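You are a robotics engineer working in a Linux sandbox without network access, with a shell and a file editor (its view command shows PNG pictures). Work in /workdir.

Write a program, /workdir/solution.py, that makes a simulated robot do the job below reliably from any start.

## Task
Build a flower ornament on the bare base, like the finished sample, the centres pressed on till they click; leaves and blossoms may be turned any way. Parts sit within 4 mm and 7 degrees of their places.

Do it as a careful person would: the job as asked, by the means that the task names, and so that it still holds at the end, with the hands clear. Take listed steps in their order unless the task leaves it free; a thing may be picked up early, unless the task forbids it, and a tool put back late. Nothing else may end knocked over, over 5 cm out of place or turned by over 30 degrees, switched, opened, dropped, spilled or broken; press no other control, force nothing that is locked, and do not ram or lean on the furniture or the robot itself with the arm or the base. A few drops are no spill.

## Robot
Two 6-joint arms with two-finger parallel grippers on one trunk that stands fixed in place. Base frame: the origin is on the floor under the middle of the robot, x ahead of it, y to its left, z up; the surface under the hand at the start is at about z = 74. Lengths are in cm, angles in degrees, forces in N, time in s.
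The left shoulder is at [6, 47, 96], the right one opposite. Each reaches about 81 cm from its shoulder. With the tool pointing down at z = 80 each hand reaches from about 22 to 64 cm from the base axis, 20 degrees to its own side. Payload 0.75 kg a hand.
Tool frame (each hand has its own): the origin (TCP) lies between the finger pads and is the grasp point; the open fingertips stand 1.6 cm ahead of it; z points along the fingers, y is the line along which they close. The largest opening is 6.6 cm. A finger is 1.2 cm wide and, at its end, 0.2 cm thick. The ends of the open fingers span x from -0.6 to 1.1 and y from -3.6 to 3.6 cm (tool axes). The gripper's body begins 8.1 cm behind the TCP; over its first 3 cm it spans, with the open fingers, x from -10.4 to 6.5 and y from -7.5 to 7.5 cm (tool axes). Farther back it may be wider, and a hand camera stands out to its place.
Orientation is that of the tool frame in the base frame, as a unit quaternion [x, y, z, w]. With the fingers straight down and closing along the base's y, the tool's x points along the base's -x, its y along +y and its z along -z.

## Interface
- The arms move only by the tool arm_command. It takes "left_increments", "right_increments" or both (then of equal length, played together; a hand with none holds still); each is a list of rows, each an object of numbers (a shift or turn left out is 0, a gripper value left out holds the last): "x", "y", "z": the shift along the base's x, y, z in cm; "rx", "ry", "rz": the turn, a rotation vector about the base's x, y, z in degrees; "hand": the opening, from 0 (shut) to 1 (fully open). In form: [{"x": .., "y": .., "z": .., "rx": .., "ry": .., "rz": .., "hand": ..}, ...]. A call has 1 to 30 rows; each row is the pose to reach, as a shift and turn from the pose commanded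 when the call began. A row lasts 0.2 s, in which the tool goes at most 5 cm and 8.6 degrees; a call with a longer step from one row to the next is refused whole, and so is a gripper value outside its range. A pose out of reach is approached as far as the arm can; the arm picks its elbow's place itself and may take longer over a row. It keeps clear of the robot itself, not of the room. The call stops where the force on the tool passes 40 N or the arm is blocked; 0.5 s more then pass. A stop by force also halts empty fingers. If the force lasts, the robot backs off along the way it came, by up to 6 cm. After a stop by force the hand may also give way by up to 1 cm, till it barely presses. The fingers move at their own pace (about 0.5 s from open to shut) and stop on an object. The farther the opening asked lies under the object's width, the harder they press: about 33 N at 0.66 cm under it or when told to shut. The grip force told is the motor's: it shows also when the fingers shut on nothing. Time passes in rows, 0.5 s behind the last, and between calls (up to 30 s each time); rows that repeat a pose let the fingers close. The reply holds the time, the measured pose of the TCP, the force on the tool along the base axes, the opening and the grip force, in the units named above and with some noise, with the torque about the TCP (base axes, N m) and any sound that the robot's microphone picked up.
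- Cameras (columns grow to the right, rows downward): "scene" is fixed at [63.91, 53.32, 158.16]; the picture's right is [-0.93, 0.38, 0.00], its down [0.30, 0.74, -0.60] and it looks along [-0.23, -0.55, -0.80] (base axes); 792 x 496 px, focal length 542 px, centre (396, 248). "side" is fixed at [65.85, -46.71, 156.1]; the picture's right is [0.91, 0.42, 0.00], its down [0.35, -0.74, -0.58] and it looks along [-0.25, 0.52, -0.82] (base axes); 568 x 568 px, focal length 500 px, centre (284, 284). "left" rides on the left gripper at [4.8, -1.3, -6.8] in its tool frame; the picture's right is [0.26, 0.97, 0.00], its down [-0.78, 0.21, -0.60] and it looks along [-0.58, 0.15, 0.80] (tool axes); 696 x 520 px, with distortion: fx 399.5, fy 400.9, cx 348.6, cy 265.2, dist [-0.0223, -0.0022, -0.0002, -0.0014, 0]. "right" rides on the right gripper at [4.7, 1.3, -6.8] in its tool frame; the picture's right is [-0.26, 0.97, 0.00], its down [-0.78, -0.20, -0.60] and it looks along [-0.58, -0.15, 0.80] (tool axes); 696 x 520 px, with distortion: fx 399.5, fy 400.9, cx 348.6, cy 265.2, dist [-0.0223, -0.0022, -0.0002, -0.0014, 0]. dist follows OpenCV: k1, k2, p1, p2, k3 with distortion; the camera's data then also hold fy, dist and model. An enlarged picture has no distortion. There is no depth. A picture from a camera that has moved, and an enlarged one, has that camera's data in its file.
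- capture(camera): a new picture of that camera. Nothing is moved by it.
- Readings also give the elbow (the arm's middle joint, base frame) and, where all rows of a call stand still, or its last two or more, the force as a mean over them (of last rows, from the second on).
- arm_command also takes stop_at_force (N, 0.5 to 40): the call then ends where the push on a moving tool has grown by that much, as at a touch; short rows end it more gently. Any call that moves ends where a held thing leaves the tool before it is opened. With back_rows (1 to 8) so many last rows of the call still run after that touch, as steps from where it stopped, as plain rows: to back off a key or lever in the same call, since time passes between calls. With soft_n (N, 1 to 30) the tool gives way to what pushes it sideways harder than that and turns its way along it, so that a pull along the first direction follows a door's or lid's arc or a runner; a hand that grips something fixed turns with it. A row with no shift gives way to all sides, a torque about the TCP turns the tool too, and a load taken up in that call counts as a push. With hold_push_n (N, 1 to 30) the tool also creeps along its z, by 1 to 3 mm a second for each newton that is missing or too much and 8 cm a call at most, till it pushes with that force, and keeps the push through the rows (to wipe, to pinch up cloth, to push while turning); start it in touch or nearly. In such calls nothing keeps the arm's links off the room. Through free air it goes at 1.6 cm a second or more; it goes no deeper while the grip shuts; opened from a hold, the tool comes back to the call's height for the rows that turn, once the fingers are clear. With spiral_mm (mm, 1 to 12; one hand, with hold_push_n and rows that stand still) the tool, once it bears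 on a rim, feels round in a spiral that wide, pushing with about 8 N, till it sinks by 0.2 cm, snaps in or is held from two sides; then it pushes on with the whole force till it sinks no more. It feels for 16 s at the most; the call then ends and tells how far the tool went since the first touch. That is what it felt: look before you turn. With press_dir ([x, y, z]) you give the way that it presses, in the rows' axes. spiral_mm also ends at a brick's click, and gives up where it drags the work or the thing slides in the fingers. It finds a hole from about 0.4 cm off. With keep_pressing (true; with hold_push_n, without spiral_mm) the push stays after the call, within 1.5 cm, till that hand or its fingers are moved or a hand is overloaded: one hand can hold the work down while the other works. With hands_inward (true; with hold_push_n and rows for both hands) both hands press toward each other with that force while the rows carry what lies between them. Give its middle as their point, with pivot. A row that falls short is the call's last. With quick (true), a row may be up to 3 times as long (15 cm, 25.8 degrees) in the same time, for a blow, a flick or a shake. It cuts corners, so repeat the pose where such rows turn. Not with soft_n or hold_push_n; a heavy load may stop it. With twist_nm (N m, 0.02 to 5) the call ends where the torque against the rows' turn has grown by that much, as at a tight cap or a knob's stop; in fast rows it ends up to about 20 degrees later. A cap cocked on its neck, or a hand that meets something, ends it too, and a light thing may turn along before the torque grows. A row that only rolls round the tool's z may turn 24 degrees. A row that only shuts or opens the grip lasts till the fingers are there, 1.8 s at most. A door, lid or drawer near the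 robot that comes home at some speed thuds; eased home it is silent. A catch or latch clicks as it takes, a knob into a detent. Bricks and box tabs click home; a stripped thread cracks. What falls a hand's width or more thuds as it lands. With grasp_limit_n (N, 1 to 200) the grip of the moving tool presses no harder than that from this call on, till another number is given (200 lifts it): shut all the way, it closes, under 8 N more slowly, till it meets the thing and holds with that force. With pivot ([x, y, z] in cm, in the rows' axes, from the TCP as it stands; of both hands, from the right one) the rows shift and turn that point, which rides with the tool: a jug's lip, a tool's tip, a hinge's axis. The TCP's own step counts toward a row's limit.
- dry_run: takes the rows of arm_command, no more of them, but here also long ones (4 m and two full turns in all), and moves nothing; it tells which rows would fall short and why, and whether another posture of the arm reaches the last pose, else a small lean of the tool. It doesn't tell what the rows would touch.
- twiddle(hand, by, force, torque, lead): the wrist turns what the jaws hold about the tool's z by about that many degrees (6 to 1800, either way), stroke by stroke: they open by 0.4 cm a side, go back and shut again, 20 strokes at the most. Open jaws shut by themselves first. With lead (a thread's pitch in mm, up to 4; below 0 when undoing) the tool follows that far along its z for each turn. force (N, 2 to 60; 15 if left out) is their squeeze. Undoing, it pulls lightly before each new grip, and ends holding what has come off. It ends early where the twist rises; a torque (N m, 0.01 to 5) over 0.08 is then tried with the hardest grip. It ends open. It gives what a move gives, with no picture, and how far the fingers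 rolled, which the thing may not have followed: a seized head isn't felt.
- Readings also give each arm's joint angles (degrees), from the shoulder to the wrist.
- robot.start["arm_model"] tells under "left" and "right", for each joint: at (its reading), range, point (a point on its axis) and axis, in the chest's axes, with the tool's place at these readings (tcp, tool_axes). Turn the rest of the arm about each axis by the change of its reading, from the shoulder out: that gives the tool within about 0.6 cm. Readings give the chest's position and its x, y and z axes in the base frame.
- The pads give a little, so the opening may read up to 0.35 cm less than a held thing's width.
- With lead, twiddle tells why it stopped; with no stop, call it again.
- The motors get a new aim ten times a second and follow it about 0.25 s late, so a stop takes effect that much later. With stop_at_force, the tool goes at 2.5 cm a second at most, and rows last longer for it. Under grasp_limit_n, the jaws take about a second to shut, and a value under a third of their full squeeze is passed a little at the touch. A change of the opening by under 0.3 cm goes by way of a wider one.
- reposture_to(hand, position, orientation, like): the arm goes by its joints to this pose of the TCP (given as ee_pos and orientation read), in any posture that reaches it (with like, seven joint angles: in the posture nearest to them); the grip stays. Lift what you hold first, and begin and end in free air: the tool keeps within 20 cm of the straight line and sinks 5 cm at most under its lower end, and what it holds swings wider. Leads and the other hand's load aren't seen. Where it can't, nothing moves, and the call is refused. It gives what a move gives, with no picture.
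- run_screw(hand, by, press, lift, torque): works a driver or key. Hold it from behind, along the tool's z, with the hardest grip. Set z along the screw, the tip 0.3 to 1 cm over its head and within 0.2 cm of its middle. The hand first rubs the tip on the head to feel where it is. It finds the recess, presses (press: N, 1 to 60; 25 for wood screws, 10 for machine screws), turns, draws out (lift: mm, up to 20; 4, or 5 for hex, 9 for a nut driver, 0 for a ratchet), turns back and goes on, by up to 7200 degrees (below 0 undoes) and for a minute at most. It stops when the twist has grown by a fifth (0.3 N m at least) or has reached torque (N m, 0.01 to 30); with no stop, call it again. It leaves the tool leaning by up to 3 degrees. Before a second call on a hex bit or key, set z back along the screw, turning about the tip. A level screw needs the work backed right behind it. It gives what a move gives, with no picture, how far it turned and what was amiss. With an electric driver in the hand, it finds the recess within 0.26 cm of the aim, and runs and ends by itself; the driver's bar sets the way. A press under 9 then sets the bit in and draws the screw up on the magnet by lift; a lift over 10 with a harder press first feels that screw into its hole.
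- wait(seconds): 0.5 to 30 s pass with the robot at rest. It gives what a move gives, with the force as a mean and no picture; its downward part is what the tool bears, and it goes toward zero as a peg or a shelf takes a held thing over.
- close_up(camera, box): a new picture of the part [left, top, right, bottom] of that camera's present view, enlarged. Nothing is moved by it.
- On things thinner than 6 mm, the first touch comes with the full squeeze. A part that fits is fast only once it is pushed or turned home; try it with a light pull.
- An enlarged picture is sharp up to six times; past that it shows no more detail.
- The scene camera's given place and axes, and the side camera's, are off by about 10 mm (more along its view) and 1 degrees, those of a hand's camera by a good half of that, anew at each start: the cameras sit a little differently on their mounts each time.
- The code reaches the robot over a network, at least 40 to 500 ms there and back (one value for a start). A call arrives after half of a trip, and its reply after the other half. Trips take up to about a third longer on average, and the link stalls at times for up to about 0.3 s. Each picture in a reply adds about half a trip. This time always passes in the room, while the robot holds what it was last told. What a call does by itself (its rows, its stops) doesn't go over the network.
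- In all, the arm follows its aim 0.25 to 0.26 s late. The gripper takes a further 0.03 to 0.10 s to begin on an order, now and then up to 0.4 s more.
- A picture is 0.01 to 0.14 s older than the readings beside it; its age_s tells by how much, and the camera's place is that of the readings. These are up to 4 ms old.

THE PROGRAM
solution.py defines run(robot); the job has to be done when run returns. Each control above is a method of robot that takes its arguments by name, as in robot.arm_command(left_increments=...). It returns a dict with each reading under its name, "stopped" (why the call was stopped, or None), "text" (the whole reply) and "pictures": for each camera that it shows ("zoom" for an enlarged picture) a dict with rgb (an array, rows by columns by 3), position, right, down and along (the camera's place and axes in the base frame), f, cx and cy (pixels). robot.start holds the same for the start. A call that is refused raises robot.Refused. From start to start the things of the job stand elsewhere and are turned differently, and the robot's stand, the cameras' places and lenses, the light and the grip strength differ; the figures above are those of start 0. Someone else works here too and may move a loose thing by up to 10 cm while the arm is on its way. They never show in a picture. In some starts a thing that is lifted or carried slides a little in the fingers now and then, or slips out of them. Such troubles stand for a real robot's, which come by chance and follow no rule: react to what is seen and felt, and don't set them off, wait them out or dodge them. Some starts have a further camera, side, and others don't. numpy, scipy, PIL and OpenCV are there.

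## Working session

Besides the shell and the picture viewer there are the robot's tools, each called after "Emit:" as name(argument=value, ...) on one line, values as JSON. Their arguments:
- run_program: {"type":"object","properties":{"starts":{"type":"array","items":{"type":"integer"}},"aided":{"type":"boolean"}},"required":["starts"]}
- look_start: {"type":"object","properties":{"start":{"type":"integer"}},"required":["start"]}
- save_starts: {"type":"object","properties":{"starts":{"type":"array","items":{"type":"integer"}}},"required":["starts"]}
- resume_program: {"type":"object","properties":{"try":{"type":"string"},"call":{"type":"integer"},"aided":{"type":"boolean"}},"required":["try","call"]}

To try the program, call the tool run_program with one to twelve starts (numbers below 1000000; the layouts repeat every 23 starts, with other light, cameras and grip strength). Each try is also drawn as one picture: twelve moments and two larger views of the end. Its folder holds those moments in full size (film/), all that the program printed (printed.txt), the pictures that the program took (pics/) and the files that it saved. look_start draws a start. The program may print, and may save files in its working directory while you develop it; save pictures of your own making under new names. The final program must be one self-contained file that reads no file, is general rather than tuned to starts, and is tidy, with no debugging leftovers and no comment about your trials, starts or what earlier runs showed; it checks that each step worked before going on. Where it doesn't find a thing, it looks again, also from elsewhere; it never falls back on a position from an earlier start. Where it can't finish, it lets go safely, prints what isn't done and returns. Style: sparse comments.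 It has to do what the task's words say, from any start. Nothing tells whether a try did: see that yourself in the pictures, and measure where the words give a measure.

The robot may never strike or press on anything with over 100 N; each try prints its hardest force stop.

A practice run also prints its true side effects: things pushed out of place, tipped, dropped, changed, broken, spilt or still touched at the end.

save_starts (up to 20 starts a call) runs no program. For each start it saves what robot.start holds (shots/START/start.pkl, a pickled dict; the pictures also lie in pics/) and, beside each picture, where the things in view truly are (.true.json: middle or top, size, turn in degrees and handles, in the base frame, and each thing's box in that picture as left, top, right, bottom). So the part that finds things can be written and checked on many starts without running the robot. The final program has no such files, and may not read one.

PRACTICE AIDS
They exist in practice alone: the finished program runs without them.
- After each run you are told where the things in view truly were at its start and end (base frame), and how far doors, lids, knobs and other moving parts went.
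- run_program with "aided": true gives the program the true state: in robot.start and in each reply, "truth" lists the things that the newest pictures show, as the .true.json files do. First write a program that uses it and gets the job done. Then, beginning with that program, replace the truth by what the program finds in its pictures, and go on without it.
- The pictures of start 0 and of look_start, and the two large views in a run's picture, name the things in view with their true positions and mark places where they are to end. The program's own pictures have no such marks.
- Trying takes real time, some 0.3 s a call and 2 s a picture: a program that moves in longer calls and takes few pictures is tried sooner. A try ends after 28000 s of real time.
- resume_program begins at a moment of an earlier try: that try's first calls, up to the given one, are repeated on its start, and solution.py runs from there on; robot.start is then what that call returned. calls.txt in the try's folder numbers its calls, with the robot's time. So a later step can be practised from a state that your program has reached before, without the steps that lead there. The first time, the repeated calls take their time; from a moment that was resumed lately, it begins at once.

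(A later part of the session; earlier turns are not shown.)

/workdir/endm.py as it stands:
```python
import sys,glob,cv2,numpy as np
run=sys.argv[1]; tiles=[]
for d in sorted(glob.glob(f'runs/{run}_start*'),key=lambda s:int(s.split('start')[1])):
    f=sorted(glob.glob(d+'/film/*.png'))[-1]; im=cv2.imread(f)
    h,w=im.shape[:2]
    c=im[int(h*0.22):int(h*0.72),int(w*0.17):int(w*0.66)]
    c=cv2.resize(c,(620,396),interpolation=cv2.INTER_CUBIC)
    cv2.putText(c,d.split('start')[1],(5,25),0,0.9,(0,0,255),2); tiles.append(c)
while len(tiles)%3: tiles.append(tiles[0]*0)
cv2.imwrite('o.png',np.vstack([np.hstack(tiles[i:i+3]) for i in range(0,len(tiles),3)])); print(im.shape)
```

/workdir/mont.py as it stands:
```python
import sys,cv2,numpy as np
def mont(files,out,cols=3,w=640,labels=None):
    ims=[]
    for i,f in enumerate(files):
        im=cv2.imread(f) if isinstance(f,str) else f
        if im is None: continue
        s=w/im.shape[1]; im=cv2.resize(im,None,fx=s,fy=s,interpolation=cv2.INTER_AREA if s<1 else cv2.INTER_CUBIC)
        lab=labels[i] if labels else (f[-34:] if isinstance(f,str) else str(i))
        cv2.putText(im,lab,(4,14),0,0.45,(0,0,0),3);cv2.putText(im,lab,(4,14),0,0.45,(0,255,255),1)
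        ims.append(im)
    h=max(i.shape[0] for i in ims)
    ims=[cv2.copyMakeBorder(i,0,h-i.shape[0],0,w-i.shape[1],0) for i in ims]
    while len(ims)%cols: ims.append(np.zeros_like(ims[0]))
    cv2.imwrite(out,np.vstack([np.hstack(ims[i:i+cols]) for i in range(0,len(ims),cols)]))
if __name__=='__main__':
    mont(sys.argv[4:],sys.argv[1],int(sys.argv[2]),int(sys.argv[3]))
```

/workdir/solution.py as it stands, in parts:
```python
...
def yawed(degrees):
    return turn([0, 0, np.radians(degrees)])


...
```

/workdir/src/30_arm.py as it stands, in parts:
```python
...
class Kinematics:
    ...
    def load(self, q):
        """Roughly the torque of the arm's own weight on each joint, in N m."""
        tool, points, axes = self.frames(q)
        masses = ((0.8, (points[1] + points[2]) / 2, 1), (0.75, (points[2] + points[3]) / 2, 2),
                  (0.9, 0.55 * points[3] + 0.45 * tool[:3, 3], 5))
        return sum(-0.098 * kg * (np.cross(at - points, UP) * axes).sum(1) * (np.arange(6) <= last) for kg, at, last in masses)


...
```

```bash
cd /workdir && python3 endm.py 039 && cmp solution.py runs/039_start180/solution.py && echo same && sed -n 236,240p solution.py && cat > m39.py <<'E'
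import numpy as np, solution as S
# base x y yaw | stems short,tallest,shortest,tall | leaves | blossoms | red heart | orange heart | one centre
D={162:"51.8 6.6 -93|54.7 17 54.7 9.9 53.9 3 53.9 -4|54.7 16.9 54.7 10 53.9 3 53.9 -4|54.9 17 54.7 10.1 54 3.1 53.9 -4.2|49.8 13.7 -93|49 -.2 -93|54.7 17",
163:"44.7 -6.2 -90|47 4.3 47.4 -2.7 47.1 -9.7 47.5 -16.7|47 4.2 47.4 -2.7 47.1 -9.7 47.5 -16.7|47 4.1 47.3 -2.8 47.2 -9.7 47.5 -16.6|42.3 .8 -90|42.3 -13.3 -89|47.5 -16.7",
164:"56.1 -5.1 -113|62.4 3.6 60 -3 56.9 -9.3 54.5 -15.9|62.4 3.6 60 -3 56.8 -9.3 54.4 -15.8|62.3 3.6 60 -3.2 57 -9.3 54.4 -15.9|56.7 2.3 -113|51.1 -10.6 -113|60 -3",
165:"50.4 -.2 -89|52.6 10.3 53 3.3 52.7 -3.7 53.2 -10.7|52.5 10.3 53 3.3 52.7 -3.7 53.2 -10.7|52.4 10.4 52.9 3.3 52.9 -3.7 53 -10.8|47.9 6.7 -89|48 -7.3 -88|53 3.3",
166:"50.7 -9 -89|52.8 1.5 53.3 -5.4 53.1 -12.5 53.7 -19.4|52.7 1.5 53.3 -5.3 53.1 -12.4 53.8 -19.4|53 1.5 53.4 -5.2 53 -12.3 53.6 -19.5|48.2 -2 -88|48.5 -16.1 -88|53.3 -5.4",
167:"46.4 -5.8 -91|48.9 4.7 49.2 -2.3 48.6 -9.3 48.9 -16.3|48.9 4.7 49.2 -2.3 48.6 -9.3 48.9 -16.3|48.8 4.5 49.1 -2.2 48.8 -9.3 49.1 -16.4|44.1 1.3 -91|43.8 -12.7 -91|49.2 -2.3",
168:"52.6 -12.4 -89|54.7 -1.8 55.3 -8.8 55 -15.8 55.6 -22.8|54.6 -1.8 55.3 -8.8 55.1 -15.9 55.6 -22.8|54.8 -1.9 55.4 -8.8 55.1 -15.7 55.8 -22.8|50 -5.5 -88|50.4 -19.5 -87|54.7 -1.8",
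169:"46.2 -5.5 -90|48.5 5 48.9 -2 48.6 -9 49 -16.1|48.5 5 49 -2 48.6 -9 49 -16|48.7 5 48.8 -2 48.6 -9.2 49.1 -16|43.8 1.4 -90|43.9 -12.5 -89|48.6 -9",
170:"48.5 -5.2 -91|50.9 5.4 51.2 -1.7 50.7 -8.7 51 -15.7|50.9 5.4 51.2 -1.8 50.8 -8.7 51 -15.6|51.1 5.4 51.1 -1.5 50.6 -8.5 51.2 -15.8|46.1 1.9 -91|45.9 -12.1 -92|50.9 5.4",
171:"47.6 5 -90|49.8 15.6 50.3 8.6 49.9 1.6 50.4 -5.4|49.8 15.5 50.3 8.6 49.9 1.6 50.4 -5.4|50 15.4 50.1 8.7 49.8 1.5 50.2 -5.4|45.2 12 -90|45.2 -2 -89|49.8 15.6",
172:"56.7 -6.4 -87|58.4 4.2 59.2 -2.7 59.1 -9.8 59.9 -16.8|58.5 4.2 59.2 -2.7 59.1 -9.8 59.9 -16.7|58.3 4.1 59 -2.7 59 -9.8 60 -16.7|53.9 .5 -86|54.6 -13.4 -87|58.4 4.2",
180:"50.6 -13 -92|53.2 -2.6 53.4 -9.6 52.8 -16.6 53 -23.6|53.2 -2.6 53.4 -9.5 52.7 -16.6 53 -23.5|53 -2.6 53.4 -9.4 52.8 -16.4 53.2 -23.6|48.4 -5.9 -92|48 -19.9 -91|53.4 -9.6"}
H={n:np.array(h) for h,n,_ in S.FLOWERS}; holes=np.array([H[n] for n in (11.6,15.6,9.6,13.6)]); P={c:np.array(p) for p,c in S.HEARTS}
for s,t in D.items():
    b,st,lf,bl,r,o,c=[np.array(x.split(),float) for x in t.split('|')]; R=S.yawed(b[2])[:2,:2]; loc=lambda p:(p.reshape(-1,2)-b[:2])@R
    e=[10*np.linalg.norm(loc(x)-holes,axis=1).max() for x in (st,lf,bl)]
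    h=max(10*np.linalg.norm(loc(x[:2])-P[k]) for x,k in ((r,'red'),(o,'orange')))
    print(s,'mm: stems %.1f leaves %.1f blossoms %.1f'%tuple(e),'hearts %.1f'%h,'centre %.1f'%(10*np.linalg.norm(loc(c)-holes,axis=1).min()),'heart turn',max(abs(r[2]-b[2]),abs(o[2]-b[2])))
E
python3 m39.py
```

```text
(400, 640, 3)
same
# as on the sample: the hole in the base, the stem's length and the blossom's colour; the peg and its heart
FLOWERS = [((3.5, 2.3), 9.6, "white"), ((-10.5, 2.3), 11.6, "pink"), ((10.5, 2.7), 13.6, "purple"), ((-3.5, 2.7), 15.6, "blue")]
HEARTS = [((-7.0, -2.27), "red"), ((7.0, -2.27), "orange")]

BASE = Shape([slab(28, 10.6, BASE_TOP)], [ring(0.64, BASE_TOP, *hole) for hole, _, _ in FLOWERS],
162 mm: stems 0.6 leaves 0.8 blossoms 2.6 hearts 1.8 centre 0.6 heart turn 0.0
163 mm: stems 1.0 leaves 1.0 blossoms 2.0 hearts 1.6 centre 1.0 heart turn 1.0
164 mm: stems 1.0 leaves 1.0 blossoms 2.7 hearts 1.8 centre 0.8 heart turn 0.0
165 mm: stems 1.0 leaves 1.0 blossoms 3.2 hearts 2.6 centre 0.6 heart turn 1.0
166 mm: stems 1.3 leaves 2.2 blossoms 2.6 hearts 1.2 centre 0.7 heart turn 1.0
167 mm: stems 0.6 leaves 0.6 blossoms 1.9 hearts 2.2 centre 0.6 heart turn 0.0
168 mm: stems 1.3 leaves 1.5 blossoms 3.2 hearts 2.2 centre 0.6 heart turn 2.0
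169 mm: stems 1.4 leaves 1.0 blossoms 2.2 hearts 1.6 centre 1.0 heart turn 1.0
170 mm: stems 1.6 leaves 1.6 blossoms 3.0 hearts 2.6 centre 1.6 heart turn 1.0
171 mm: stems 1.4 leaves 1.4 blossoms 2.8 hearts 1.3 centre 1.4 heart turn 1.0
172 mm: stems 0.8 leaves 0.8 blossoms 2.2 hearts 2.3 centre 0.5 heart turn 1.0
180 mm: stems 0.7 leaves 1.1 blossoms 2.7 hearts 1.8 centre 0.2 heart turn 1.0
```

View /workdir/o.png

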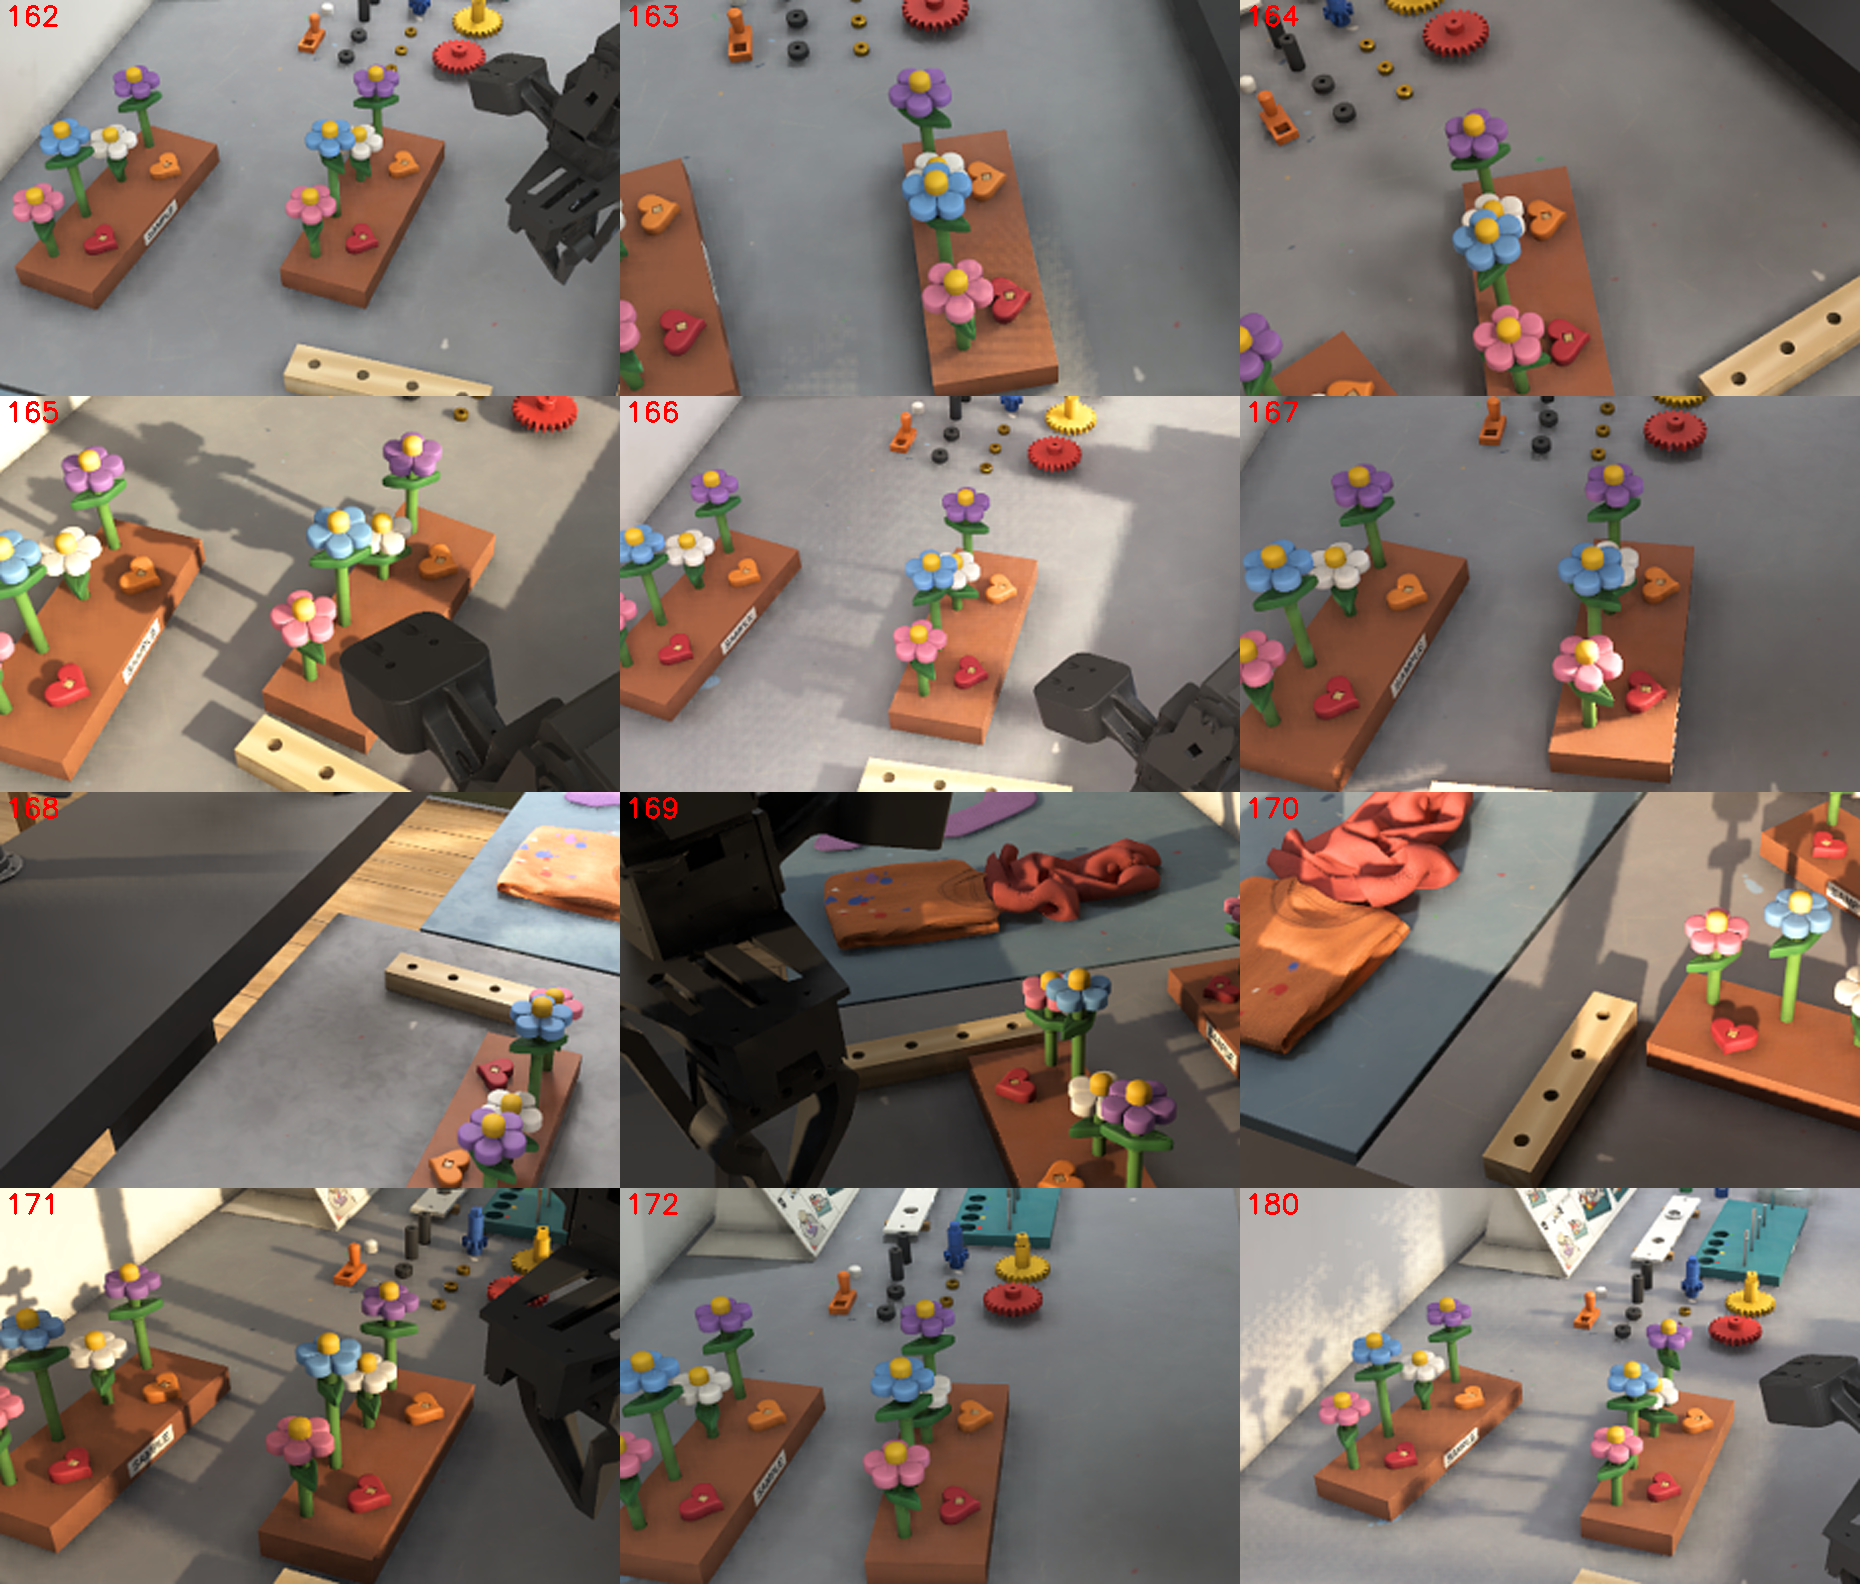

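```bash
cd /workdir && python3 - <<'E'
import cv2,glob,numpy as np,json,os
a=cv2.imread(sorted(glob.glob('runs/039_start170/film/*.png'))[-1]); cv2.imwrite('o2.png',cv2.resize(a,None,fx=1.6,fy=1.6,interpolation=cv2.INTER_CUBIC))
L=[l.split() for l in open('runs/039_start164/calls.txt').read().splitlines()]
print([l for l in L if len(l)>4][:5])
F=sorted(glob.glob('runs/039_start164/pics/*_zoom.json'),key=lambda f:int(os.path.basename(f).split('_')[0]))
C=[l for l in L if l[3]=='close_up']
for i,(c,f) in enumerate(zip(C,F)):
    j=json.load(open(f))
    if j['position'][2]>135 and j['f']<2200 and int(c[0])>50: print(i,c[0],c[1],os.path.basename(f),j['f'],os.path.basename(F[i-1]))
E
```

```text
[]
30 51 77.8 062_zoom.json 1271.2 061_zoom.json
66 144 265.8 173_zoom.json 1079.1 167_zoom.json
160 386 713.6 432_zoom.json 1271.2 429_zoom.json
161 387 714.8 433_zoom.json 1138.0 432_zoom.json
162 388 716.6 434_zoom.json 1670.7 433_zoom.json
163 389 717.1 435_zoom.json 1343.7 434_zoom.json
164 390 717.4 436_zoom.json 1191.1 435_zoom.json
165 391 718.1 437_zoom.json 937.2 436_zoom.json
166 392 720.2 438_zoom.json 1079.1 437_zoom.json
```

View /workdir/o2.png

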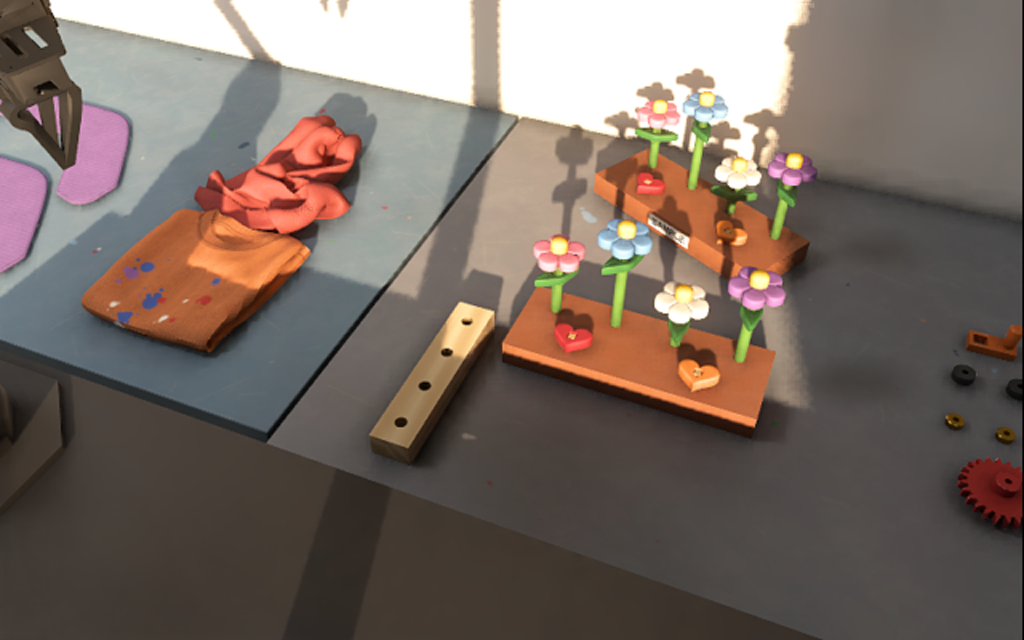

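```bash
cd /workdir && P=runs/039_start164/pics; python3 mont.py o.png 2 560 $P/167_zoom.png $P/173_zoom.png; md5sum solution.py runs/039_start164/solution.py; grep -nE "open\(|import os|pickle|truth|imwrite|imread" solution.py | grep -v morph | head
```

```text
39abcac515ed43be770ad8efbaf14172  solution.py
39abcac515ed43be770ad8efbaf14172  runs/039_start164/solution.py
```

View /workdir/o.png

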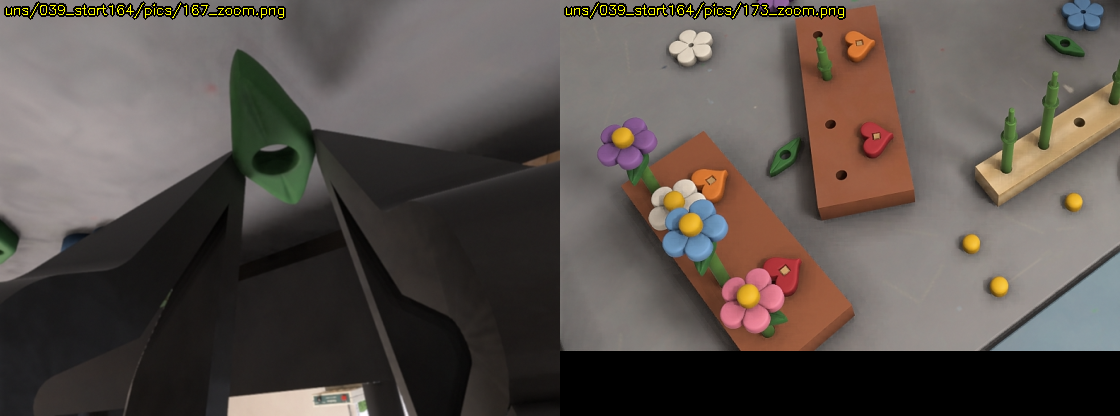

